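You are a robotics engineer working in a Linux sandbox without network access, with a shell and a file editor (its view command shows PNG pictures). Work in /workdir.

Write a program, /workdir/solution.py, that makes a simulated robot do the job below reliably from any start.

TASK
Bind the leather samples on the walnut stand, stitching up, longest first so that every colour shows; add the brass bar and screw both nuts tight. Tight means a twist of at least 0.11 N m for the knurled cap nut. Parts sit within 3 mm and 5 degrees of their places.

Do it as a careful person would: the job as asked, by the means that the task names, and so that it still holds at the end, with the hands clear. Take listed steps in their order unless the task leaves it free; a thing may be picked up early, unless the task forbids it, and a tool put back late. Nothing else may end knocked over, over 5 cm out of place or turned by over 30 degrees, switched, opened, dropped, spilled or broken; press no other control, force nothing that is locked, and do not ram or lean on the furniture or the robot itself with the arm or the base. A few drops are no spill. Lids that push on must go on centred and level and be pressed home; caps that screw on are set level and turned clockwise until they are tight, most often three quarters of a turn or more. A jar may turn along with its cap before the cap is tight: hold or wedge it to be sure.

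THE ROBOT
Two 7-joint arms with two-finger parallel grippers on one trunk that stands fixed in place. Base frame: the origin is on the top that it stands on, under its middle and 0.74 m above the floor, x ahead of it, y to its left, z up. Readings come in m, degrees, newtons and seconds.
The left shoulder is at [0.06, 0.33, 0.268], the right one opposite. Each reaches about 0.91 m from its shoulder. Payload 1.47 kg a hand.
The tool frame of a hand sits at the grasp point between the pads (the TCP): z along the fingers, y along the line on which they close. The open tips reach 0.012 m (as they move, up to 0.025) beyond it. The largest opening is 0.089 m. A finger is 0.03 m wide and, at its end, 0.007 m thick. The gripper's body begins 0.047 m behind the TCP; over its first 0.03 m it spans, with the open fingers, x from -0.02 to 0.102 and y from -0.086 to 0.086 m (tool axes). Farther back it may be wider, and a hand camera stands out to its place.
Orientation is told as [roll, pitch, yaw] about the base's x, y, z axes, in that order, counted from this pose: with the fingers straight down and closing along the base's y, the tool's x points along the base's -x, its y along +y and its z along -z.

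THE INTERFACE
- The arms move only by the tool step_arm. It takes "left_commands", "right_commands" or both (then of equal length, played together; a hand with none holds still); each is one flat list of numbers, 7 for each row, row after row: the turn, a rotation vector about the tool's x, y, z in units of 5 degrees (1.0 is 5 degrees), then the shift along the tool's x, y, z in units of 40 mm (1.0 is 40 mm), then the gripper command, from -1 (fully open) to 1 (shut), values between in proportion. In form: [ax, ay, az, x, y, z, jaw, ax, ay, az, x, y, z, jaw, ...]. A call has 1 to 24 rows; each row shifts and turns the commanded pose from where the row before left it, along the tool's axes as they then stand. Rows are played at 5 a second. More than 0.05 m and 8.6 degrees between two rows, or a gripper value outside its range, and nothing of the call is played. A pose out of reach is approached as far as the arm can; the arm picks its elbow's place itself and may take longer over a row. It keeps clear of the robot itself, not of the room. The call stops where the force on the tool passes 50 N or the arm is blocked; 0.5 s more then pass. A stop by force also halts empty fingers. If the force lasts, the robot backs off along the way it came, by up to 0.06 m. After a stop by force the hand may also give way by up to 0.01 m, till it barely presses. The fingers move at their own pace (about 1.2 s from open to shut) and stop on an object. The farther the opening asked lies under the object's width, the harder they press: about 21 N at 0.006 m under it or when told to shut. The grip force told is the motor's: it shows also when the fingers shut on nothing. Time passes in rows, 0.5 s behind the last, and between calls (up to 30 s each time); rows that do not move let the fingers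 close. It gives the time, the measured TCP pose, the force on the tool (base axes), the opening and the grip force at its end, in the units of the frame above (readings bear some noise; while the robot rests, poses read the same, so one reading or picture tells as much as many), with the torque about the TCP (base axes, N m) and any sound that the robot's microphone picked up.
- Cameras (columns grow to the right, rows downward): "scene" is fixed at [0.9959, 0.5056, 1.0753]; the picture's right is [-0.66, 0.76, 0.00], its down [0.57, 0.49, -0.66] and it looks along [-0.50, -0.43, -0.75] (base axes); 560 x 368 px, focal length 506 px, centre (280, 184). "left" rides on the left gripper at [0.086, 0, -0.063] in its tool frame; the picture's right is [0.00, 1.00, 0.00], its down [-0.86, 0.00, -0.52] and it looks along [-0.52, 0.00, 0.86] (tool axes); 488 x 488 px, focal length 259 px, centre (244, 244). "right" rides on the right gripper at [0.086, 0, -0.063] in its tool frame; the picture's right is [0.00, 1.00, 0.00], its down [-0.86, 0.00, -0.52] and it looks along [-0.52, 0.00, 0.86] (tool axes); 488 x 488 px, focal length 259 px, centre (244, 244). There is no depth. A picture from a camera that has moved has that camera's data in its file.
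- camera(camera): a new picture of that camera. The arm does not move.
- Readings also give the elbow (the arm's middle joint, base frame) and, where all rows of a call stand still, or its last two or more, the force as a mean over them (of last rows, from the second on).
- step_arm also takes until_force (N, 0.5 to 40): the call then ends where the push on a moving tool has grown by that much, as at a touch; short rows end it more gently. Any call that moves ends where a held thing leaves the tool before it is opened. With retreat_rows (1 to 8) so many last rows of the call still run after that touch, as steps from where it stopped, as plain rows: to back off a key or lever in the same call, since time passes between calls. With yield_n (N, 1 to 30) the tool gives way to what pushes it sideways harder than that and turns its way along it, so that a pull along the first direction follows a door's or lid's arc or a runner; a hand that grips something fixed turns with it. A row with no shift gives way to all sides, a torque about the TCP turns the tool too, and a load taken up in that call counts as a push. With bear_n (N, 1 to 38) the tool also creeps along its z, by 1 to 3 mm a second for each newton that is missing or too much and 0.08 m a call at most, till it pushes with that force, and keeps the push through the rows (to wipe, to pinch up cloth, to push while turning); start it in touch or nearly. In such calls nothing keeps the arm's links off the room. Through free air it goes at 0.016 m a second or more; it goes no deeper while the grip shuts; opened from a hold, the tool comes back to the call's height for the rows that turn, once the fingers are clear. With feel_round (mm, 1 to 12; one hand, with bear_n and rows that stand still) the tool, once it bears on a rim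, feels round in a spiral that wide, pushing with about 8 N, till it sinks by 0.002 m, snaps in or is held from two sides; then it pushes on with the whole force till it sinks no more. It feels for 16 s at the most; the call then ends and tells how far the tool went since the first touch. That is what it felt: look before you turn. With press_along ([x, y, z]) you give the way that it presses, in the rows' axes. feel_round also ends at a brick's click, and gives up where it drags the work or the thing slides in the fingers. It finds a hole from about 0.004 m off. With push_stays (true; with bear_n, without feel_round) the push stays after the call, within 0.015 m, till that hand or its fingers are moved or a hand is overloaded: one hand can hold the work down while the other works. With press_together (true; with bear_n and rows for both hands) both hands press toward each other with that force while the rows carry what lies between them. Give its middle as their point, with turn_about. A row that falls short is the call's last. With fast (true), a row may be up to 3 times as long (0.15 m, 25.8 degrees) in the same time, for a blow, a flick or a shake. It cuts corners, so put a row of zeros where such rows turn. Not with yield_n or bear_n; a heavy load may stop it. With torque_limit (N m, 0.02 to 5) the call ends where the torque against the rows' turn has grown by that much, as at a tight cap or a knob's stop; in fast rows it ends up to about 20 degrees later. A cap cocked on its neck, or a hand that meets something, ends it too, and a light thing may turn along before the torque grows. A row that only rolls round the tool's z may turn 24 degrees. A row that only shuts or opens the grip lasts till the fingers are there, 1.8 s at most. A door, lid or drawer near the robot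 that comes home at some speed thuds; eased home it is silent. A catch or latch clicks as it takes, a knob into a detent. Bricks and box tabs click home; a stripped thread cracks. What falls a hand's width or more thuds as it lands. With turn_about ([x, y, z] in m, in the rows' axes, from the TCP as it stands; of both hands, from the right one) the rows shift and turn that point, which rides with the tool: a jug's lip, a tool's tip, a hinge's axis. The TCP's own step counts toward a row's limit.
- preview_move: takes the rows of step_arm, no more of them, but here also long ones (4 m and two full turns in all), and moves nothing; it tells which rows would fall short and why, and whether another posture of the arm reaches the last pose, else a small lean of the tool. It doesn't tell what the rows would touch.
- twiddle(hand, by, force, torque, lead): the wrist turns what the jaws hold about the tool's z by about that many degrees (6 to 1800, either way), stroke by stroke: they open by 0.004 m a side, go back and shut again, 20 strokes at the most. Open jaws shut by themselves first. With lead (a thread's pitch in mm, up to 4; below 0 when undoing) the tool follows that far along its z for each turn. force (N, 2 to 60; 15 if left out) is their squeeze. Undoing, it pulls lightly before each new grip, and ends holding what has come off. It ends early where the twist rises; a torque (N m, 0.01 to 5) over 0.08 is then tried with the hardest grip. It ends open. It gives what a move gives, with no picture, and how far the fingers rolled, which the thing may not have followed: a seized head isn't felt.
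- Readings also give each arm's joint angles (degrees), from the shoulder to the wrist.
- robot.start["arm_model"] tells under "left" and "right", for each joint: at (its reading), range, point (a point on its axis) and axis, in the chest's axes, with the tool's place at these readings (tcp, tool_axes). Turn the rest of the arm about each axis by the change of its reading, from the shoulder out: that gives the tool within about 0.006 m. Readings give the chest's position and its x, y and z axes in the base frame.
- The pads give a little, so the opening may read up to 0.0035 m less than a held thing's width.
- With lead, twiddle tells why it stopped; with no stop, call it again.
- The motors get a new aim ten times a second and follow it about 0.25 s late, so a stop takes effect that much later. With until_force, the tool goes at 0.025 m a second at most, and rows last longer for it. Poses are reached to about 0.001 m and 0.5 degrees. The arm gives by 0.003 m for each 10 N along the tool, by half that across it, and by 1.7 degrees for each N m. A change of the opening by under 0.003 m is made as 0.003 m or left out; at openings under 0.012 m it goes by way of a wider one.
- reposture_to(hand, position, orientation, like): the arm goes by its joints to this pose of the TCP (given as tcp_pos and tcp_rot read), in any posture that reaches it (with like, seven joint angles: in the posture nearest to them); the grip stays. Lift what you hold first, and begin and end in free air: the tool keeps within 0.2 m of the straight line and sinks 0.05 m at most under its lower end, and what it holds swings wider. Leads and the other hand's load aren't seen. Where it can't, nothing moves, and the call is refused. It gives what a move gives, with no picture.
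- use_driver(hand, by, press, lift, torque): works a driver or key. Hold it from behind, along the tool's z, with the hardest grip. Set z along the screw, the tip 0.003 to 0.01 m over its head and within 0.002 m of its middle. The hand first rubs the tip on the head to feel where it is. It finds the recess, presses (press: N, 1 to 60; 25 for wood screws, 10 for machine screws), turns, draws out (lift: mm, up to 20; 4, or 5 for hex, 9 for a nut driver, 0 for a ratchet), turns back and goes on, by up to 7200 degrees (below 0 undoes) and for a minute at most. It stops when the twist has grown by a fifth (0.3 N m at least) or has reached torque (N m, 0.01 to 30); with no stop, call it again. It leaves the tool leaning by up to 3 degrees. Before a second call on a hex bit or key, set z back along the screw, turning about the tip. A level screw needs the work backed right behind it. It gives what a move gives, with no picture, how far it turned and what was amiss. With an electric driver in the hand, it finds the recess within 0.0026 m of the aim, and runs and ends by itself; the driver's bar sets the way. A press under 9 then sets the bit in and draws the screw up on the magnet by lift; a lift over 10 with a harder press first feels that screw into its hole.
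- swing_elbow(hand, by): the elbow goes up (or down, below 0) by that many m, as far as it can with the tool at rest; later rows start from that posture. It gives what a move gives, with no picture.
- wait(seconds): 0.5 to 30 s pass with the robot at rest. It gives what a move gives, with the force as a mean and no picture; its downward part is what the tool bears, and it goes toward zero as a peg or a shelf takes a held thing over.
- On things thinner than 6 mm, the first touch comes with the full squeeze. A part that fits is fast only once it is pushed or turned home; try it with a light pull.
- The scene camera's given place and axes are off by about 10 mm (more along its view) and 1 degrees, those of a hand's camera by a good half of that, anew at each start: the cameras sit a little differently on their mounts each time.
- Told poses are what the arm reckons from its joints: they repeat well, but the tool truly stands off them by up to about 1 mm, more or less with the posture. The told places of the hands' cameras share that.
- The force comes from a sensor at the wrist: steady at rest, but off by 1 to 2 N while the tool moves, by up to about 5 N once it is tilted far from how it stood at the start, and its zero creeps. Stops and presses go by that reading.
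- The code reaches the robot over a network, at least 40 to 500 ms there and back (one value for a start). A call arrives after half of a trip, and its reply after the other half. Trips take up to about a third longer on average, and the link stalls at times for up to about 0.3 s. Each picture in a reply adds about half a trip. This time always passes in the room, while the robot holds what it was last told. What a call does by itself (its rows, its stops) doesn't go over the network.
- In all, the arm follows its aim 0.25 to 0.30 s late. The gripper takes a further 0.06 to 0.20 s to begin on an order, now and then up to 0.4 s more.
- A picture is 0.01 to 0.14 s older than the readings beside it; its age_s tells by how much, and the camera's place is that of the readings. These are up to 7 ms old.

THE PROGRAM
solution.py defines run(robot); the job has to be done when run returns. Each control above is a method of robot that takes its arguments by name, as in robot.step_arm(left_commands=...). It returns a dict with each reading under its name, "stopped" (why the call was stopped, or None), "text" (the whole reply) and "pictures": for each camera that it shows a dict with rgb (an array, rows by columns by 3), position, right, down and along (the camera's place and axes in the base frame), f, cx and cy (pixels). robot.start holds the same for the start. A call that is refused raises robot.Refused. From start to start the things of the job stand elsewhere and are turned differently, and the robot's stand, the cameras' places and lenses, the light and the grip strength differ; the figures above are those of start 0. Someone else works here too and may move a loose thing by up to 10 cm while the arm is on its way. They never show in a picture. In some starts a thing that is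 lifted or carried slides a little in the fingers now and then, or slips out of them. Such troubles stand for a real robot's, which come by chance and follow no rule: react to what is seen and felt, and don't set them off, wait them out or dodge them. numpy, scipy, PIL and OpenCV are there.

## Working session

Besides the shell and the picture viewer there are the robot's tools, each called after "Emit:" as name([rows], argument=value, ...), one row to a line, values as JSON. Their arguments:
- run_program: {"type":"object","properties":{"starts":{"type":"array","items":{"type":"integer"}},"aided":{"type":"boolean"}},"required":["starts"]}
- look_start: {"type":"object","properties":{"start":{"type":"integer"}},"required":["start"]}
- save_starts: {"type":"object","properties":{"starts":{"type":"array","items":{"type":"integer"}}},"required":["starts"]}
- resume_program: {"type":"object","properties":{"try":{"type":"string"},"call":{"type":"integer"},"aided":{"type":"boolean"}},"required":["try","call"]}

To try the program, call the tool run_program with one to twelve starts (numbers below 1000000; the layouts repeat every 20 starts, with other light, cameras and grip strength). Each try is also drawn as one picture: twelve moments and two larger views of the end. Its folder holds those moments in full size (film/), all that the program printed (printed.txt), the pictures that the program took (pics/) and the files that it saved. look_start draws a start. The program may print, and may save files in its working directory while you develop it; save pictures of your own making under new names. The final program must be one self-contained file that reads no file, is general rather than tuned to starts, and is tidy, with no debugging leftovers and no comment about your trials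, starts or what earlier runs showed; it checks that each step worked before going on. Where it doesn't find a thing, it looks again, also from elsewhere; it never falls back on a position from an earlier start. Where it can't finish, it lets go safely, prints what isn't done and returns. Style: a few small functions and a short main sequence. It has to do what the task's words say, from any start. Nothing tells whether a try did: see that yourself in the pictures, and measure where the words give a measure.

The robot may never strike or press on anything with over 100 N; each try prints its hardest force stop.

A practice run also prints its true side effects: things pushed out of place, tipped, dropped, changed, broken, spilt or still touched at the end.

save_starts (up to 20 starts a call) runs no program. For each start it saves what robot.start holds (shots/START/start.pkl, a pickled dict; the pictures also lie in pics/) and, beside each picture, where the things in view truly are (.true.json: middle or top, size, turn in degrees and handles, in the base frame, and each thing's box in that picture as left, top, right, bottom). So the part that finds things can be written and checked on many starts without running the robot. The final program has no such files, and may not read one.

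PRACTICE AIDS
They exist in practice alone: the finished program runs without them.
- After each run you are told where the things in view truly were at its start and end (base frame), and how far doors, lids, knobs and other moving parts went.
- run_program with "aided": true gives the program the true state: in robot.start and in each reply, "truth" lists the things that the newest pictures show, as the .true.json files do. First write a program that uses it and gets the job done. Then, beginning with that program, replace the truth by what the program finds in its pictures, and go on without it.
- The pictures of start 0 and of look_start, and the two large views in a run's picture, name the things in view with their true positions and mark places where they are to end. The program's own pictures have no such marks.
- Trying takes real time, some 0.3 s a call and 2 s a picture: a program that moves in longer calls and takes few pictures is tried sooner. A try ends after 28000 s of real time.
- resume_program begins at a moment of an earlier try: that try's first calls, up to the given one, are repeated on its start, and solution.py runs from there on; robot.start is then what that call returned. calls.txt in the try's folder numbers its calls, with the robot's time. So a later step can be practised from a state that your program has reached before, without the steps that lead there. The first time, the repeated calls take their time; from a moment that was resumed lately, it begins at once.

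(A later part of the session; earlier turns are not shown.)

```bash
cd /workdir && cat src/g_parts.py src/h_bench.py
```

```text
# ---------------------------------------------------------------- parts

Hold = collections.namedtuple("Hold", "cost pitch pose width")
STANCES = [turn(y=pitch) @ DOWN @ shift(aside, 0, -finger_reach(0)) for pitch, aside in ((0, 0), (0, 0.011), (0, -0.011), (20, 0.013), (40, 0.013))]


class Part:
    """A thing to be bound: frame is where it lies, if that is known, near where it was last, and place where it belongs on the stand."""
    frame, near, tried, misses, slid = None, None, False, 0, ()

    def box(self, grown=0.0):
        return self.body.moved(self.frame, grown)

    def gape(self, width):
        """How wide the fingers come down round it; near an arm's foot fully, which keeps their tips off that."""
        return FULLY_OPEN if np.linalg.norm(from_foot(self.box().frame)) < 0.11 else width + PLAY

    def holds(self):
        """Each way to take it between the fingers, with the hand's pose on it."""
        for (cost, anchor, width), pitch, aside in itertools.product(self.anchors, range(-165, 181, 15), (0, 0.009, -0.009)):
            off_corner = abs(aside - 0.009 * (abs(pitch) > 15))
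            depth = self.bites[pitch != 0] - finger_reach(width)
            yield Hold(cost + 120 * off_corner, pitch, anchor @ turn(y=pitch) @ DOWN @ shift(aside, 0, depth), width)

    def pushes(self, middle, bearing):
        """Poses in which the shut fingers stand squarely behind it, to push it along."""
        half, along = self.body.half, abs(turn(z=bearing)[:3, 0] @ middle[:3, :3])
        extent = along @ (half - self.rounding) + np.linalg.norm(along * self.rounding)
        behind = shift(*middle[:3, 3]) @ turn(z=bearing) @ shift(-extent - 0.0125, 0, min(abs(middle[2, :3]) @ half / 3, 0.0025))
        return [behind @ turn(z=yaw) @ stance for yaw in (-90, 90) for stance in STANCES if (along * (extent - 0.008) < half).all()]

    def presses(self, middle):
        return []

    def seat(self, stand, hand):
        """Where the hand, posed so on it, has it in its place; turned as far as may be to keep the camera toward the robot."""
        return min((stand @ self.place @ turn(z=spin) @ hand for spin in self.spins), key=lambda tool: abs(heading(tool @ DOWN)))


class Plate(Part):
    bites, rounding = (0.004, 0.005), np.array([0.003, 0.003, 0.0025])

    def presses(self, middle):
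        """Poses in which the shut fingers stand on its uppermost face, toward the lower edge, to draw it along."""
        upward = abs(middle[2, :3])
        top = carry(middle, np.where(upward == upward.max(), 1, -0.45 * (upward > 0.1)) * np.sign(middle[2, :3]) * self.body.half)
        return [shift(*top) @ turn(z=heading(middle) + yaw) @ stance for yaw in range(0, 360, 45) for stance in STANCES]

    def in_fingers(self, view, frame):
        """Where it hangs in the fingers, as near to where it was gripped as the picture allows."""
        fits = [refit([view], self.outline, frame, slack) for slack in self.slacks]
        frame, support = best((frame, support - 0.1 * rank) for rank, (frame, support) in enumerate(fits))
        if support < 0.3:
            raise Trouble(f"{self.name} has shifted in the fingers")
        return frame

    def is_on(self, stand, view, blockers):
        """Whether its outline shows at its place, with another colour beyond its free end."""
        place = stand @ self.place
        frame, support = refit([view], self.outline, place, (0, 0, 1, 0.001, 0.001, 0.001), blockers)
        return support > 0.3 and distance(frame, place) < 0.004 and contrast([view], place, self.end) > 0.15


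class Sample(Plate):
    spins, thick, slacks = (0,), SAMPLE_THICK, [(1, 5, 1, 0.005, 0.001, 0.003)]

    def __init__(self, number):
        self.length = self.size = SAMPLE_LENGTHS[number]
        self.end = self.length - HOLE_INSET
        self.name, self.outline = f"sample {number + 1}", sample_outline(self.length)
        self.place = shift(z=STAND_TOP + SAMPLE_THICK * (number + 1))
        self.body = Box(HERE, (-HOLE_INSET, self.end), (-SAMPLE_WIDTH / 2, SAMPLE_WIDTH / 2), (-self.thick, 0))
        middle = min(self.length / 2 - HOLE_INSET, 0.055)
        self.anchors = [(30 * abs(x - middle), shift(x, 0, -0.0025) @ turn(z=yaw), SAMPLE_WIDTH)
                        for x in {middle, 0.002, self.length - 0.03} for yaw in (0, 180)]
        if self.length + PLAY < FULLY_OPEN:
            self.anchors += [(0.3 + 30 * abs(y), shift(middle, y, -0.0025) @ turn(z=yaw), self.length)
                             for y in (0, -0.014, 0.014) for yaw in (90, 270)]

    def suits(self, hold):
        """Whether the camera sees past the sample to the posts when it is held so."""
        return (hold.pose @ CAMERA)[0, 3] < -0.02

    def confirm(self, views):
        """Forgets where it lay unless it still shows there."""
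        if self.frame is not None:
            frame, support = refit(views, self.outline, self.frame, (0, 0, 3, 0.005, 0.005, 0.002))
            self.frame = frame if support > 0.45 else None

    def follow(self, view):
        """Finds it again in a picture from just above, and tells from the seams which way up it is."""
        top = self.frame if tilt(self.frame) < 90 else self.frame @ TURNED_OVER
        top, support = fit_plate([view], self.outline, refit([view], self.outline, top, (1, 1, 3, 0.005, 0.005, 0.005))[0])
        self.frame = top if stitching(view, top, self.length) > STITCHED else top @ TURNED_OVER
        return support > 0.35


class Bar(Plate):
    name, spins, thick, size, end = "the bar", (0, 180), BAR_THICK, SAMPLE_WIDTH, BAR_WIDTH / 2
    outline, slacks = staticmethod(bar_outline), [(0.5, 0.7, 0.5, 0.002, 0.0005, 0.0003)] + Sample.slacks
    anchors = [(0, shift(z=-0.0025) @ turn(z=yaw), BAR_WIDTH if yaw % 180 else SAMPLE_WIDTH) for yaw in (0, 180, 90, 270)]
    across, grip = BAR_WIDTH, shift(z=finger_reach(BAR_WIDTH) - 0.005) @ turn(z=90) @ DOWN
    place = shift(z=STAND_TOP + len(SAMPLE_LENGTHS) * SAMPLE_THICK + BAR_THICK)
    body = Box(HERE, (-BAR_WIDTH / 2, BAR_WIDTH / 2), (-SAMPLE_WIDTH / 2, SAMPLE_WIDTH / 2), (-BAR_THICK, 0))

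    def suits(self, hold):
        return hold.width > BAR_WIDTH

    def sightings(self, views, point):
        return [(frame, support) for frame, support in fit_bar(views, point) if support > (0.65 if frame[2, 3] > 0.035 else 0.5)]

    def follow(self, view):
        self.frame, support = refit([view], self.outline, self.frame, (1, 1, 3, 0.003, 0.003, 0.001))
        return support > 0.35


class Nut(Part):
    size, bites, spins, turned = 2 * NUT_RADIUS, (0.005, 0.0065), range(0, 360, 15), 0
    anchors = [(0, shift(z=NUT_HEIGHT / 2) @ turn(z=yaw), 2 * NUT_RADIUS) for yaw in spins]
    across, grip = size, shift(z=finger_reach(size) + 0.0045) @ DOWN
    rounding = np.array([0.008, 0.008, 0.006])
    body = Box(HERE, (-NUT_RADIUS, NUT_RADIUS), (-NUT_RADIUS, NUT_RADIUS), (0, NUT_HEIGHT))

    def __init__(self, side):
        self.name, self.place = "the second nut" if side > 0 else "the first nut", Bar.place @ shift(y=side * HOLE_Y)

    def suits(self, hold):
        """Whether it stands upright and on the axis that the wrist turns about when it is held so."""
        return np.hypot(*hold.pose[:2, 3]) < 0.001 and tilt(self.frame) < 1

    def sightings(self, views, point):
        self.views = views
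        return [(frame, score) for frame, score in [fit_nut(views, point)] if score > 0.28]

    def follow(self, view):
        middle = self.box().frame[:3, 3]
        self.views = self.views[-2:] + [view]
        fresh, _ = fit_nut(self.views, middle)
        turned = self.frame if tilt(inv(self.frame) @ fresh) < 25 else fresh
        self.frame, score = fit_nut([view], middle, pose(turned[:3, :3])[None])
        return score > 0.26


# ---------------------------------------------------------------- the bench

TABLE = Box(HERE, (-0.04, 0.52), (-0.29, 0.41), (-0.02, 0))
MID_TABLE, SAFE_FROM_EDGE = shift(0.33), (0.475, 0.375)
BOARD = Box(HERE, (-BOARD_LENGTH / 2, BOARD_LENGTH / 2), (-BOARD_WIDTH / 2, BOARD_WIDTH / 2), (0, BOARD_THICK))
STAND = Box(HERE, (STAND_BACK, STAND_FRONT), (-STAND_HALF, STAND_HALF), (0, STAND_TOP))
NAME_PLATE = Box(HERE, (STAND_FRONT, STAND_FRONT + 0.001), (-0.03, 0.03), (0.004, 0.014))
POSTS = [Box(shift(y=y), (-0.003, 0.003), (-0.003, 0.003), (0, POST_TOP)) for y in (-HOLE_Y, HOLE_Y)]
ROBOT = [Box(HERE, (-0.1, 0.08), (-0.028, 0.028), (0, 0.115)), Box(HERE, (-0.025, 0.02), (-0.02, 0.02), (0, 1)),
         Box(HERE, (-0.05, 0.05), (-0.05, 0.05), (0, 0.05))] + [
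         Box(shift(0.06, y), (-0.05, 0.05), (-0.05, 0.05), (0, 0.33)) for y in (-0.33, 0.33)]
OUT_OF_BOUNDS = ROBOT + [Box(HERE, (-1, 1), (-1, 1), (-1, 0)), Box(HERE, (-1, -0.045), (-1, 1), (0, 0.15)),
                         Box(HERE, (-1, WALL), (-1, 1), (0, 1))]
MARGINS = [Box(HERE, (-1, 1), (-1, -0.31), (0, 0.13)), Box(HERE, (-1, 1), (0.45, 1), (0, 0.06))]
SURVEY = [shift(x, y, 0.19) @ turn(z=10) @ turn(y=pitch) @ DOWN for x, y, pitch in
          ((0.36, 0.04, 25), (0.33, 0.14, 50), (0.36, 0.2, 25), (0.48, 0.2, 25), (0.47, -0.08, 25), (0.34, -0.14, 25), (0.28, -0.13, 28))]


class Board:
    """A board, with a pedestal under the middle of each sample that lay on it."""

    def __init__(self, views, samples):
        yaw = np.median([(heading(sample.frame) + 90) % 180 - 90 for sample in samples])
        middles = [shift(*sample.box().frame[:2, 3]) @ turn(z=heading(sample.frame)) for sample in samples]
        self.frame = shift(*np.mean(middles, 0)[:2, 3]) @ turn(z=yaw)
        self.follow(views)
        self.fixed = [Box(inv(self.frame) @ middle, (0.008 - sample.length / 2, sample.length / 2 - 0.008),
                          (-0.012, 0.012), (0, SAMPLE_REST - SAMPLE_THICK)) for middle, sample in zip(middles, samples)]

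    def follow(self, views):
        frame, support = track(views, board_outline, self.frame, 0.06)
        if support < 0.3:
            raise Trouble("a board is not to be seen")
        self.frame = shift(z=-frame[2, 3]) @ frame

    def pedestals(self):
        return [box.moved(self.frame) for box in self.fixed]


class Bench:
    """The arms, of which one works while the other is parked, and what is known of the things before them."""

    def __init__(self, robot):
        self.arms = [Arm(robot, "left"), Arm(robot, "right")]
        self.arm, self.chance, self.doubt = self.arms[0], np.random.default_rng(0), 0.0
        self.samples = [Sample(number) for number in range(len(SAMPLE_LENGTHS))]
        self.bar = Bar()
        self.parts = self.samples + [self.bar, Nut(-1), Nut(1)]
        self.stand, self.boards, self.spots, self.bound = None, [], [], []

    def stack(self):
        return [part.body.moved(self.stand @ part.place) for part in self.bound]

    def outline(self, eye):
        """The stand's edges that the stack leaves in sight, and the bar's once it is on."""
        edges, offset = stand_outline(eye), np.r_[Bar.place[:3, 3], 0, 0, 0]
        for part in self.bound:
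            edges = edges[~part.body.moved(part.place).hides(eye, edges[:, :3], 0.0008)]
        return np.vstack([edges, bar_outline(eye - offset[:3]) + offset]) if self.bar in self.bound else edges

    def ground(self):
        """What things can lie on."""
        stand = [STAND.moved(self.stand)] if self.stand is not None else []
        return [TABLE] + [box for board in self.boards for box in [BOARD.moved(board.frame)] + board.pedestals()] + stand + self.stack()

    def posts(self):
        return [post.moved(self.stand) for post in POSTS if self.stand is not None]

    def things(self, but=None):
        """Everything on the table, with a little room round it."""
        loose = [part.box() for part in self.parts if part.frame is not None and part is not but]
        return [box.moved(HERE, 0.0015 * SIDEWAYS) for box in self.ground() + self.posts() + loose + self.spots]

    def route(self, arm, start, goal, opening):
        """The path from start to goal, raised as far as it takes to pass over everything."""
        path, things, heights = arm.sweep(start, goal), self.things(), []
        for tool in path:
            boxes = hand_boxes(tool, opening) + ([arm.load.body.moved(tool @ arm.held)] if arm.load else [])
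            heights.append(tool[2, 3] + max(0, headroom(boxes, things, 0.02), headroom(boxes, OUT_OF_BOUNDS + MARGINS)))
        heights = np.max([heights, heights[:1] + heights[:-1], heights[1:] + heights[-1:]], 0)
        heights = np.minimum(np.maximum.accumulate(heights), np.maximum.accumulate(heights[::-1])[::-1])
        return [shift(z=min(height - tool[2, 3], 0.7)) @ tool for tool, height in zip(path, heights)]

    def travel(self, goal, opening=None):
        """Takes the working arm up, across and down to the goal; an empty hand gets the opening once it is up."""
        arm = self.arm
        path = self.route(arm, arm.aim, goal, opening or arm.opening)
        if max(tool[2, 3] for tool in path) > 0.5:
            raise Trouble(f"there is no way for the {arm.side} arm")
        self.follow(path[:1], 0.02)
        if opening:
            arm.open_to(opening)
        self.follow(path, 0.045)
        if distance(arm.aim, goal) > 0.001:
            self.follow([goal], 0.02)

    def follow(self, path, step):
        arm = self.arm
        arm.glide(path, step)
        arm.check_load()
        if arm.stopped or distance(arm.tool, path[-1]) > 0.012:
            raise Trouble(f"the {arm.side} arm did not get through")

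    def park(self):
        if lowest(hand_boxes(self.arm.aim, self.arm.opening)) < POST_TOP + 0.1:
            self.travel(self.arm.home, FULLY_OPEN)
        self.arm.reposture()

    def take_up(self, arm):
        if arm is not self.arm:
            self.park()
            self.arm = arm

    def choose(self, plans, opening):
        """The cheapest of the plans (cost, poses, anything) that an arm can follow; that arm goes to work."""
        def effort(plan, arm):
            rolling = abs(arm.winding(plan[1][0]) - arm.winding(arm.aim)) / 720
            return plan[0] + rolling + 0.6 * (arm is not self.arm) + self.doubt * self.chance.random()

        arms = [self.arm] if self.arm.load else self.arms
        for plan, arm in sorted(itertools.product(plans, arms), key=lambda pair: effort(*pair)):
            legs = list(zip([arm.aim, *plan[1]], plan[1]))
            if arm.comfortable([tool for leg in legs for tool in arm.sweep(*leg)]):
                routes = [self.route(arm, start, goal, opening) + [goal] for start, goal in legs]
                if arm.comfortable(sum(routes, [])):
                    self.take_up(arm)
                    if arm.can_follow([tool for route in routes for tool in route + leeway(route[-1])]):
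                        return plan
        return None

    def is_free(self, tool, opening, margin):
        return headroom(hand_boxes(tool, opening), self.things() + OUT_OF_BOUNDS + MARGINS, margin) <= 0

    def look_from(self, tool):
        self.travel(tool, FULLY_OPEN)
        return self.arm.look()

    def look_round(self, point, size, count=2):
        """Close pictures of a place, from different sides."""
        plans, views, blockers = [], [], ROBOT + self.stack()
        for reach, pitch, yaw, aside in itertools.product((0.1, 0.15, 0.24), (0, 20, 40), range(0, 360, 30), (0, -0.5, 0.5)):
            tool = turn(z=yaw) @ turn(y=pitch) @ DOWN
            back = -(tool @ CAMERA)[:3, :3] @ unit(np.array([aside, -0.05, 1]))
            tool = shift(*point + (reach + size / 2) * back - (tool @ CAMERA)[:3, 3]) @ tool
            if self.is_free(tool, FULLY_OPEN, 0.01):
                hidden = [any(box.hides(point + 0.15 * back, point + (0, 0, 0.005), margin) for box in blockers) for margin in (0, 0.008)]
                slant = abs(np.degrees(np.arccos(back[2])) - 30)
                plans.append((12 * reach + abs(aside) / 2 + slant / 15 + 3 * sum(hidden), [tool], back))
        for _ in range(count):
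            plan = self.choose(plans, FULLY_OPEN)
            if plan:
                views.append(self.look_from(plan[1][0]).behind(self.stack()))
                plans = [other for other in plans if other[2] @ plan[2] < 0.82]
        return views

    def refit_stand(self, view):
        carried = [self.arm.load.body.moved(view.tool @ self.arm.held)] if self.arm.load else []
        stand, support = track([view], self.outline, self.stand, 0.03, carried)
        if support < 0.3:
            raise Trouble("the stand is not where it was")
        self.stand = stand

    def calibrate(self, arm):
        """Measures how the arm's camera sits, and with it the stand."""
        self.take_up(arm)
        views = [self.look_from(self.stand @ shift(x, 0, 0.14) @ turn(z=yaw * arm.sense) @ DOWN)
                 for x, yaw in ((0.07, 0), (0.03, 0), (0, 40))]
        fit_mount(arm, views, (0.6, 0.6, 0.6), 0.018)
        stand, support = level_mount(arm, views, self.stand, [])
        if support < 0.4:
            raise Trouble("the stand does not show clearly")
        self.stand = stand

    def survey(self):
        """Finds the stand and every loose thing, each time from a little elsewhere."""
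        left, aside = self.arms[0], shift(*self.doubt * self.chance.uniform(-0.02, 0.02, 2))
        self.take_up(left)
        views = [self.look_from(aside @ tool) for tool in SURVEY]
        if not self.boards:
            fit_mount(left, views, (0.6, 0.6, 0.6), 0.018)
        self.find_stand(views)
        if not self.boards:
            for arm in self.arms:
                self.calibrate(arm)
        self.find_parts(views)

    def find_stand(self, views):
        stand, support = track(views, self.outline, self.stand, 0.11) if self.boards else find_stand(views)
        if support < 0.3:
            raise Trouble("the stand is not to be seen")
        self.stand = stand

    def sunk(self, part, frame):
        """How deep the part would lie in the ground or in a loose sample at this frame; below zero, how high above."""
        loose = [sample.box(-0.014 * SIDEWAYS) for sample in self.samples if sample.frame is not None and sample is not part]
        return headroom([part.body.moved(frame, -0.002 * SIDEWAYS)], [box.moved(HERE, -0.002 * SIDEWAYS) for box in self.ground() + loose])

    def find_samples(self, views, wanted):
        """Looks for these samples where they were, then everywhere; the clearest sighting counts first."""
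        views, found = [view.behind(self.stack()) for view in views], []
        for sample in wanted:
            sample.confirm(views)
        for sample in wanted:
            if sample.frame is None:
                found += [(*sighting, sample) for sighting in fit_sample(views, sample.length, lambda guess: self.sunk(sample, guess) < 0.025)]
        for frame, score, sample in sorted(found, key=lambda sighting: -sighting[1]):
            if sample.frame is None and score > 0.28 and -0.021 < self.sunk(sample, frame) < (0.006 if score > 0.48 and tilt(frame) > 2 else 0.0035):
                sample.frame, sample.near = frame, frame[:3, 3]

    def find_parts(self, views):
        for board in self.boards:
            board.follow(views)
        self.find_samples(views, self.samples[len(self.bound):])
        if not self.boards:
            self.find_boards(views)
        for part in self.parts[len(self.samples):]:
            part.frame = None
        known = [sample.box((0, 0, 0.005)) for sample in self.samples if sample.frame is not None] + self.stack()
        spots = brass_spots(views, self.ground(), known + self.posts() + [NAME_PLATE.moved(self.stand)])
        self.spots = sorted(spots, key=lambda spot: -spot.frame[0, 3])

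    def find_boards(self, views):
        if any(sample.frame is None for sample in self.samples):
            raise Trouble("not all samples are to be seen")
        self.boards = [Board(views, [sample for sample in self.samples if side * (sample.frame - self.stand)[1, 3] > 0]) for side in (1, -1)]
```

```bash
cd /workdir && cat src/a_geom.py src/c_view.py src/e_find.py
```

```text
"""Bind the leather samples on the walnut stand, add the brass bar and screw both nuts tight.

Lengths are in metres, angles in degrees and poses are 4 x 4 matrices. The frame of a sample or
of the bar lies on its top face between the holes, that of the stand on the table between the
posts; x runs toward the free end and z points up. A nut's frame lies in the mouth of its bore.
"""
import collections
import contextlib
import copy
import functools
import itertools

import cv2
import numpy as np
from scipy.optimize import minimize
from scipy.spatial.transform import Rotation

HOLE_Y, HOLE_RADIUS, HOLE_INSET = 0.018, 0.0034, 0.014
SAMPLE_LENGTHS = np.linspace(0.152, 0.053, 10)
SAMPLE_WIDTH, SAMPLE_THICK, SAMPLE_REST = 0.054, 0.005, 0.021
SEAM_INSET, STITCH_PITCH, STITCHED = 0.004, 0.00365, 2.6
BAR_WIDTH, BAR_THICK = 0.022, 0.008
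BOARD_LENGTH, BOARD_WIDTH, BOARD_THICK = 0.31, 0.232, 0.008
STAND_BACK, STAND_FRONT, STAND_HALF, STAND_TOP = -0.0298, 0.1597, 0.0448, 0.0183
POST_TOP, POST_RADIUS, THREAD_RADIUS, THREAD_LENGTH, THREAD_PITCH = 0.0874, 0.0025, 0.0029, 0.010, 0.001
NUT_RADIUS, NUT_HEIGHT, STROKE, TIGHT, FIRM = 0.0085, 0.014, 100, 0.125, 0.15
FULLY_OPEN, FINGER_HALF, PLAY = 0.0888, 0.0162, 0.0125


class Trouble(Exception):
    """A step did not work out."""


# ---------------------------------------------------------------- poses and boxes

def pose(rotation=np.eye(3), position=(0, 0, 0)):
    result = np.eye(4)
    result[:3, :3], result[:3, 3] = rotation, position
    return result


def shift(x=0.0, y=0.0, z=0.0):
    return pose(position=(x, y, z))


def turn(x=0.0, y=0.0, z=0.0):
    return pose(cv2.Rodrigues(np.radians([x, y, z]))[0])


def inv(frame):
    return np.linalg.inv(frame)


def carry(frame, points):
    return np.asarray(points) @ frame[:3, :3].T + frame[:3, 3]


def unit(vectors):
    return vectors / (np.linalg.norm(vectors, axis=-1, keepdims=True) + 1e-12)


def wrap(angle):
    return (angle + 180) % 360 - 180


def turn_between(first, second):
    """The rotation vector from one pose to another, in the axes of the first."""
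    return Rotation.from_matrix(first[:3, :3].T @ second[:3, :3]).as_rotvec(degrees=True)


def distance(first, second):
    return np.linalg.norm(first[:3, 3] - second[:3, 3])


def heading(frame):
    return np.degrees(np.arctan2(frame[1, 0], frame[0, 0]))


def tilt(frame):
    return np.degrees(np.arccos(np.clip(frame[2, 2], -1, 1)))


def incline(frame):
    """The tilt of the uppermost face of a box in this frame."""
    return np.degrees(np.arccos(min(abs(frame[2, :3]).max(), 1)))


def lean(frame):
    """The shortest turn that takes the vertical to the frame's z."""
    return unit(np.cross((0, 0, 1), frame[:3, 2] + (1e-9, 0, 0))) * tilt(frame)


def levelled(frame):
    return pose((turn(*-lean(frame)) @ frame)[:3, :3], frame[:3, 3])


HERE, DOWN = np.eye(4), turn(y=180)
TURNED_OVER = shift(z=-SAMPLE_THICK) @ turn(x=180)
CAMERA = shift(0.086, 0, -0.0635) @ turn(y=-31.13) @ turn(z=90)


class Box:
    def __init__(self, frame, x, y, z):
        low, high = np.sort([x, y, z]).T
        self.frame, self.half = frame @ shift(*(low + high) / 2), (high - low) / 2

    def moved(self, frame, grown=0.0):
        box = copy.copy(self)
        box.frame, box.half = frame @ self.frame, self.half + grown
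        return box

    def corners(self):
        return carry(self.frame, self.half * list(itertools.product((-1, 1), repeat=3)))

    def hides(self, eye, points, margin):
        """Which points lie behind the box, seen from the eye."""
        back = inv(self.frame)
        eye = carry(back, eye)
        rays = carry(back, points) - eye + 1e-12
        cuts = np.stack([(side * (self.half + margin) - eye) / rays for side in (-1, 1)])
        enter, leave = cuts.min(0).max(-1), cuts.max(0).min(-1)
        return (enter < leave) & (enter < 1) & (leave > 0)


def headroom(boxes, others, margin=0.0):
    """How far the boxes have to rise to stay clear of the others; below zero, how far they may sink."""
    frames = np.array([(box.frame, other.frame) for box in boxes for other in others])
    halves = np.array([(box.half, other.half) for box in boxes for other in others]).reshape(-1, 6, 1)
    edges = frames[:, :, :3, :3].transpose(0, 1, 3, 2).reshape(-1, 6, 3)
    crossed = np.cross(edges[:, :3, None], edges[:, None, 3:]).reshape(-1, 9, 3)
    axes = unit(np.concatenate([edges, crossed + (0, 0, 1e-9)], 1))
    apart, slope = axes @ (frames[:, 0] - frames[:, 1])[:, :3, 3:], axes[..., 2:] + 1e-12
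    reach = abs(axes @ edges.transpose(0, 2, 1)) @ halves + margin
    enter, leave = np.sort([(-reach - apart) / slope, (reach - apart) / slope], axis=0)
    return np.where(enter.max(1) < leave.min(1), leave.min(1), -1).max()


def lowest(boxes):
    return min(box.corners()[:, 2].min() for box in boxes)


def finger_reach(opening):
    """How far the finger tips stand beyond the TCP; they swing on parallel links."""
    return np.sqrt(0.055 ** 2 - (opening / 2 - 0.0089) ** 2) - 0.0298


@functools.lru_cache
def hand_shape(opening):
    tip, gap = finger_reach(opening), opening / 2
    boxes = [Box(HERE, (0.07, 0.104), (-0.024, 0.024), (-0.12, -0.049)),
             Box(HERE, (-0.02, 0.04), (-0.052, 0.052), (-0.2, -0.047)),
             Box(HERE, (-0.04, 0), (-0.05, 0.05), (-0.2, -0.077)),
             Box(HERE, (-0.058, 0), (-0.03, 0.03), (-0.2, -0.077))]
    for side in (-1, 1):
        boxes += [Box(HERE, (-half, half), (side * gap, side * (gap + thick)), (tip - 0.1, tip - short))
                  for half, thick, short in ((FINGER_HALF, 0.007, 0), (0.009, 0.013, 0.008), (0.018, 0.03, 0.045), (0.018, 0.041, 0.06))]
    return boxes


def hand_boxes(tool, opening):
    """The hand as boxes, its camera first."""
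    return [box.moved(tool) for box in hand_shape(opening)]


# ---------------------------------------------------------------- pictures

class View:
    """A picture of a hand camera, with the pose that the hand had."""

    def __init__(self, picture, arm):
        axes = np.column_stack([picture["right"], picture["down"], picture["along"]])
        self.tool = pose(Rotation.from_matrix(axes).as_matrix() @ CAMERA[:3, :3].T, arm.tool[:3, 3])
        self.image = cv2.GaussianBlur(picture["rgb"].astype(np.float32), (0, 0), 0.6)
        self.plain = cv2.morphologyEx(self.image, cv2.MORPH_OPEN, cv2.getStructuringElement(cv2.MORPH_ELLIPSE, (5, 5)))
        self.focal, self.centre = picture["f"], np.array([picture["cx"], picture["cy"]]) - 0.5
        self.arm = arm
        self.blockers = hand_boxes(self.tool, arm.opening)[1:]

    @property
    def camera(self):
        return self.tool @ self.arm.mount

    def behind(self, boxes):
        """The same picture, with these things known to hide what lies behind them."""
        view = copy.copy(self)
        view.blockers = self.blockers + boxes
        return view

    def project(self, points):
        local = carry(inv(self.camera), points)
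        return self.centre + self.focal * local[..., :2] / np.maximum(local[..., 2:], 1e-3)

    def rays(self, pixels):
        return np.c_[(pixels - self.centre) / self.focal, np.ones(len(pixels))] @ self.camera[:3, :3].T

    def on_level(self, pixels, z):
        rays, eye = self.rays(pixels), self.camera[:3, 3]
        return eye + rays * (z - eye[2]) / np.minimum(rays[:, 2:], -0.1)

    def shows(self, points, blockers=()):
        pixels, eye = self.project(points), self.camera[:3, 3]
        seen = (abs(pixels - self.centre) < self.centre - 6).all(-1)
        for box in self.blockers:
            seen &= ~box.hides(eye, points, 0.0015)
        for box in blockers:
            seen &= ~box.hides(eye, points, 0.0008)
        return seen

    def colours(self, pixels):
        return cv2.remap(self.plain, pixels.astype(np.float32), None, cv2.INTER_LINEAR, borderMode=cv2.BORDER_REPLICATE)

    def edges_of(self, outline, frame, blockers=()):
        """The edge points of a thing that show here, with their pixels and the normals there."""
        edges = outline(carry(inv(frame), self.camera[:3, 3]))
        edges = edges[self.shows(carry(frame, edges[:, :3]), blockers)]
        pixels = self.project(carry(frame, edges[:, :3]))
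        along = unit(self.project(carry(frame, edges[:, :3] + 1e-4 * edges[:, 3:])) - pixels)
        return edges[:, :3], pixels, along[:, ::-1] * (1, -1)

    def slopes(self, pixels, normals, reach):
        """How fast the colour changes along each normal, in steps of half a pixel."""
        steps = np.arange(-reach - 1, reach + 1.01, 0.5)
        across = pixels[:, None] + normals[:, None] * steps[:, None]
        along = normals[:, None, ::-1] * (1, -1)
        profile = sum(self.colours(across + k * along) for k in (-1, 0, 1)) / 3
        return steps[1:-1], np.linalg.norm(profile[:, 2:] - profile[:, :-2], axis=2)


def edge_equations(view, outline, frame, reach, blockers):
    """For each edge point: how it moves with the pose, where the edge truly is, and how clearly."""
    points, pixels, normals = view.edges_of(outline, frame, blockers)
    if not len(points):
        return np.zeros((0, 8))
    steps, slopes = view.slopes(pixels, normals, reach)
    peak = 1 + (slopes * np.exp(-0.4 * (steps / reach) ** 2))[:, 1:-1].argmax(1)
    before, at, after = (slopes[np.arange(len(peak)), peak + k] for k in (-1, 0, 1))
    offset = steps[peak] + np.clip(0.25 * (before - after) / np.minimum(before - 2 * at + after, -1e-6), -0.5, 0.5)
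    clarity = np.clip((at - 3) / 12, 0, 1) * (at >= np.maximum(before, after))
    moved = np.stack([view.project(carry(frame, points + 1e-5 * axis)) - pixels for axis in np.eye(3)], 2)
    by_shift = (moved * normals[:, :, None]).sum(1) / 1e-5
    return np.c_[np.radians(np.cross(points, by_shift)), by_shift, offset, clarity]


def fit(views, outline, guess, freedom, blockers=(), reaches=(5, 4, 3, 2, 1.5, 1.5)):
    """The pose near the guess that lays the outline on the pictures' edges, and the share that lies so.

    freedom tells how far the guess may be off: three turns and three shifts in the thing's axes."""
    frame, stiffness = guess, 1 / np.maximum(freedom, 1e-7) ** 2
    for reach in reaches:
        table = np.vstack([edge_equations(view, outline, frame, reach, blockers) for view in views])
        if len(table) < 12:
            return guess, 0.0
        rates, offsets, clarity = table[:, :6], table[:, 6], table[:, 7]
        so_far, step = np.r_[turn_between(guess, frame), (inv(guess) @ frame)[:3, 3]], np.zeros(6)
        for _ in range(6):
            weighted = rates.T * (clarity / (1 + ((offsets - rates @ step) / (0.25 * reach)) ** 2))
            step = np.linalg.solve(weighted @ rates + np.diag(stiffness), weighted @ offsets - stiffness * so_far)
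        frame = frame @ shift(*step[3:]) @ turn(*step[:3])
    return frame, np.mean((abs(offsets - rates @ step) < 0.8) & (clarity > 0.15))


def search(views, outline, guess, spans, step, blockers=()):
    """The best of a grid of shifts along the thing's axes, as a start for fit."""
    shifts = np.array(list(itertools.product(*[step * np.arange(-round(span / step), round(span / step) + 1) for span in spans])))
    score = np.zeros(len(shifts))
    for view in views:
        points, _, normals = view.edges_of(outline, guess, blockers)
        if len(points):
            pixels = view.project(carry(guess, points + shifts[:, None]))
            change = np.linalg.norm(view.colours(pixels + 1.5 * normals) - view.colours(pixels - 1.5 * normals), axis=2)
            score += np.sqrt(change).sum(1)
    return guess @ shift(*shifts[score.argmax()])


def best(results):
    return max(results, key=lambda result: result[1], default=(None, 0.0))


def refit(views, outline, frame, freedom, blockers=()):
    """Like fit, for a thing that may have shifted by some millimetres."""
    shifted = search(views, outline, frame, np.multiply(freedom[3:], 1.6), 0.001, blockers)
    (far, support), near = (fit(views, outline, guess, freedom, blockers) for guess in (shifted, frame))
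    return best([near, (far, support - 0.05)])


# ---------------------------------------------------------------- finding things

@functools.lru_cache(16)
def patches(view):
    """The corners of a picture's evenly coloured areas that have four of them."""
    shades = cv2.GaussianBlur(np.log(view.plain + 12), (0, 0), 0.7)
    slope = np.linalg.norm(np.gradient(2 * shades - 1.4 * shades.mean(2, keepdims=True), axis=(0, 1)), axis=(0, 3))
    found = []
    for limit in (0.02, 0.035, 0.06):
        _, seeds = cv2.connectedComponents((slope < limit).astype(np.uint8), connectivity=4)
        grown = cv2.watershed(view.plain.astype(np.uint8), seeds.copy())
        for label in 1 + np.flatnonzero(np.bincount(seeds.ravel())[1:] > 400):
            hull = cv2.convexHull(cv2.findNonZero((grown == label).astype(np.uint8))).astype(np.float32)
            corners = cv2.approxPolyN(hull, 4).reshape(4, 2) if len(hull) > 4 else None
            if corners is not None and cv2.contourArea(hull) > 0.9 * cv2.contourArea(corners):
                found.append(corners.astype(float))
    return found


def rectangles(views, length, width):
    """The poses, the most level first, in which a rectangle of this size would show as one of the patches."""
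    model, found = np.array([(1, 1, 0), (1, -1, 0), (-1, -1, 0), (-1, 1, 0)]) * (length / 2, width / 2, 0), []
    for view in views:
        for corners, first in itertools.product(patches(view), (0, 1)):
            seen = (np.roll(corners, first, 0) - view.centre) / view.focal
            _, turns, places, errors = cv2.solvePnPGeneric(model, seen, np.eye(3), None, flags=cv2.SOLVEPNP_IPPE)
            for turned, place, error in zip(turns, places, np.ravel(errors) * view.focal):
                middle = view.camera @ pose(cv2.Rodrigues(turned)[0], place.ravel())
                if error < 2 and tilt(middle) < 85 and -0.01 < middle[2, 3] < POST_TOP + 0.01:
                    found += [(tilt(middle) + 8 * error, middle @ turn(z=yaw)) for yaw in (0, 180)]
    return [middle for _, middle in sorted(found, key=lambda item: item[0])]


def fit_plate(views, outline, guess):
    """Fits a flat thing that may lie aslant, but takes it as level where the pictures allow that."""
    frame, support = fit(views, outline, guess, (6, 6, 4, 0.005, 0.005, 0.005))
    if tilt(frame) < 8:
        level = fit(views, outline, levelled(frame), (0, 0, 3, 0.005, 0.005, 0.005))
        return best([level, (frame, support - 0.08)])
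    return frame, support


def distinct(guesses, count=24):
    """The first few of the guesses that differ."""
    kept = []
    for guess in guesses:
        if all(distance(guess, other) > 0.006 or abs(guess - other).max() > 0.1 for other in kept):
            kept.append(guess)
    return kept[:count]


def find_stand(views):
    guesses = [shift(*middle[:2, 3]) @ turn(z=heading(middle)) @ shift(-(STAND_FRONT + STAND_BACK) / 2)
               for middle in rectangles(views, STAND_FRONT - STAND_BACK, 2 * STAND_HALF)]
    return best(fit(views, stand_outline, guess, (0, 0, 3, 0.005, 0.005, 0.003)) for guess in distinct(guesses))


def track(views, outline, frame, span, blockers=()):
    """Finds a thing that stands on the table again, where it was or anywhere within the span of that place."""
    frame, freedom = shift(z=-frame[2, 3]) @ frame, (0, 0, 3, 0.005, 0.005, 0.001)
    found = refit(views, outline, frame, freedom, blockers)
    if found[1] > 0.65:
        return found
    guesses = [search(views, outline, frame @ turn(z=yaw), (span, span, 0), span / 36, blockers) for yaw in span * np.linspace(-250, 250, 15)]
    frame, support = best(fit(views, outline, guess, freedom, blockers) for guess in guesses)
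    return best([found, (frame, support - 0.04)])


def contrast(views, frame, x):
    """How much the colour changes across a plate at this x, in the pictures that show it there."""
    strips = carry(frame, [line((x + step, -0.018, 0), (x + step, 0.018, 0))[:, :3] for step in np.linspace(-0.003, 0.003, 7)])
    shades = [np.median(np.log(view.colours(view.project(strips)) + 12), axis=1) for view in views if view.shows(strips[3]).mean() > 0.7]
    return np.median([np.linalg.norm(shade[3:] - shade[:-3], axis=1).max() for shade in shades] or 0)


def has_length(views, frame, length):
    """Whether the colour that lies round the holes ends at this length, and not at a shorter one."""
    *inside, end = (contrast(views, frame, other - HOLE_INSET) for other in SAMPLE_LENGTHS[SAMPLE_LENGTHS <= length][::-1])
    return max(inside, default=0) < min(end / 2, 0.2) and end > 0.1


def fit_sample(views, length, is_vacant):
    """The poses in which a sample of this length fits the pictures, each with a score that grows with how much of it shows."""
    guesses, outline = [middle @ shift(HOLE_INSET - length / 2) for middle in rectangles(views, length, SAMPLE_WIDTH)], sample_outline(length)
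    for guess in distinct(filter(is_vacant, guesses), 48):
        frame, support = fit_plate(views, outline, guess)
        seen = sum(len(view.edges_of(outline, frame)[0]) for view in views)
        if support > 0.4 and frame[2, 3] > 0 and has_length(views, frame, length):
            yield frame, support * seen / (seen + 60) - 0.2 * (abs(frame[2, 3] - SAMPLE_REST) > 0.004 or tilt(frame) > 2)


def swings(view, frame, length, inset):
    """How the colour swings at the pitch of the stitches, on lines about this far inside the free end and the sides."""
    end, side, found = length - HOLE_INSET, SAMPLE_WIDTH / 2 - inset, []
    for seam in [line((end - inset, -0.019, 0), (end - inset, 0.019, 0), 0.0004)] + [
            line((0.013, y, 0), (end - 0.008, y, 0), 0.0004) for y in (-side, side)]:
        points = carry(frame, seam[:, :3] + np.cross(seam[:, 3:], (0, 0, 1)) * np.linspace(-0.001, 0.001, 5)[:, None, None])
        shades = np.log(cv2.remap(view.image, view.project(points).astype(np.float32), None, cv2.INTER_LINEAR) + 15)
        weights = np.sqrt(np.hanning(len(seam))) * view.shows(points[2])
        wave = weights * np.exp(2j * np.pi * (seam[:, :3] * seam[:, 3:]).sum(1) / STITCH_PITCH)
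        found.append((wave - weights * wave.sum() / (weights.sum() + 1e-9)) @ shades / np.sqrt(weights.sum() + 1))
    return np.array(found)


def stitching(view, frame, length):
    """How many times more the colour swings along the seams than on the plain leather beside them."""
    seams, *plain = (swings(view, frame, length, inset) for inset in (SEAM_INSET, 0.0075, 0.01, 0.0125, 0.015, 0.0175))
    plain = np.reshape(plain, (-1, 3))
    grain = (plain.conj().T @ plain).real
    weights = inv(grain + (0.02 * np.trace(grain) + 1e-9) * np.eye(3))
    seams, plain = ((swing.conj() * (swing @ weights)).real.sum(-1) for swing in (seams, plain))
    return np.sqrt(seams.max(1).mean() / (plain.mean() + 1e-9))


def fit_mount(arm, views, freedom, span=0.0):
    """Places the hand's camera by the open fingers, which show in each of its pictures."""
    own = [copy.copy(view) for view in views]
    for view in own:
        view.tool, view.blockers = np.eye(4), []
    guess = search(own, finger_outline, np.eye(4), (span,) * 3, 0.0012)
    arm.mount = inv(fit(own, finger_outline, guess, (*freedom, 0.01, 0.01, 0.01))[0]) @ arm.mount


def level_mount(arm, views, stand, blockers):
    """Turns the hand's camera until the stand is level in its pictures."""
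    stand = search(views, stand_outline, stand, (0.006, 0.006, 0), 0.001, blockers)
    for _ in range(2):
        leaning, _ = fit(views, stand_outline, stand, (2, 2, 3, 0.005, 0.005, 0.005), blockers)
        arm.mount = turn(*-views[0].tool[:3, :3].T @ lean(leaning)) @ arm.mount
        fit_mount(arm, views, (0, 0, 0.6))
    return fit(views, stand_outline, stand, (0, 0, 3, 0.005, 0.005, 0.005), blockers)
```

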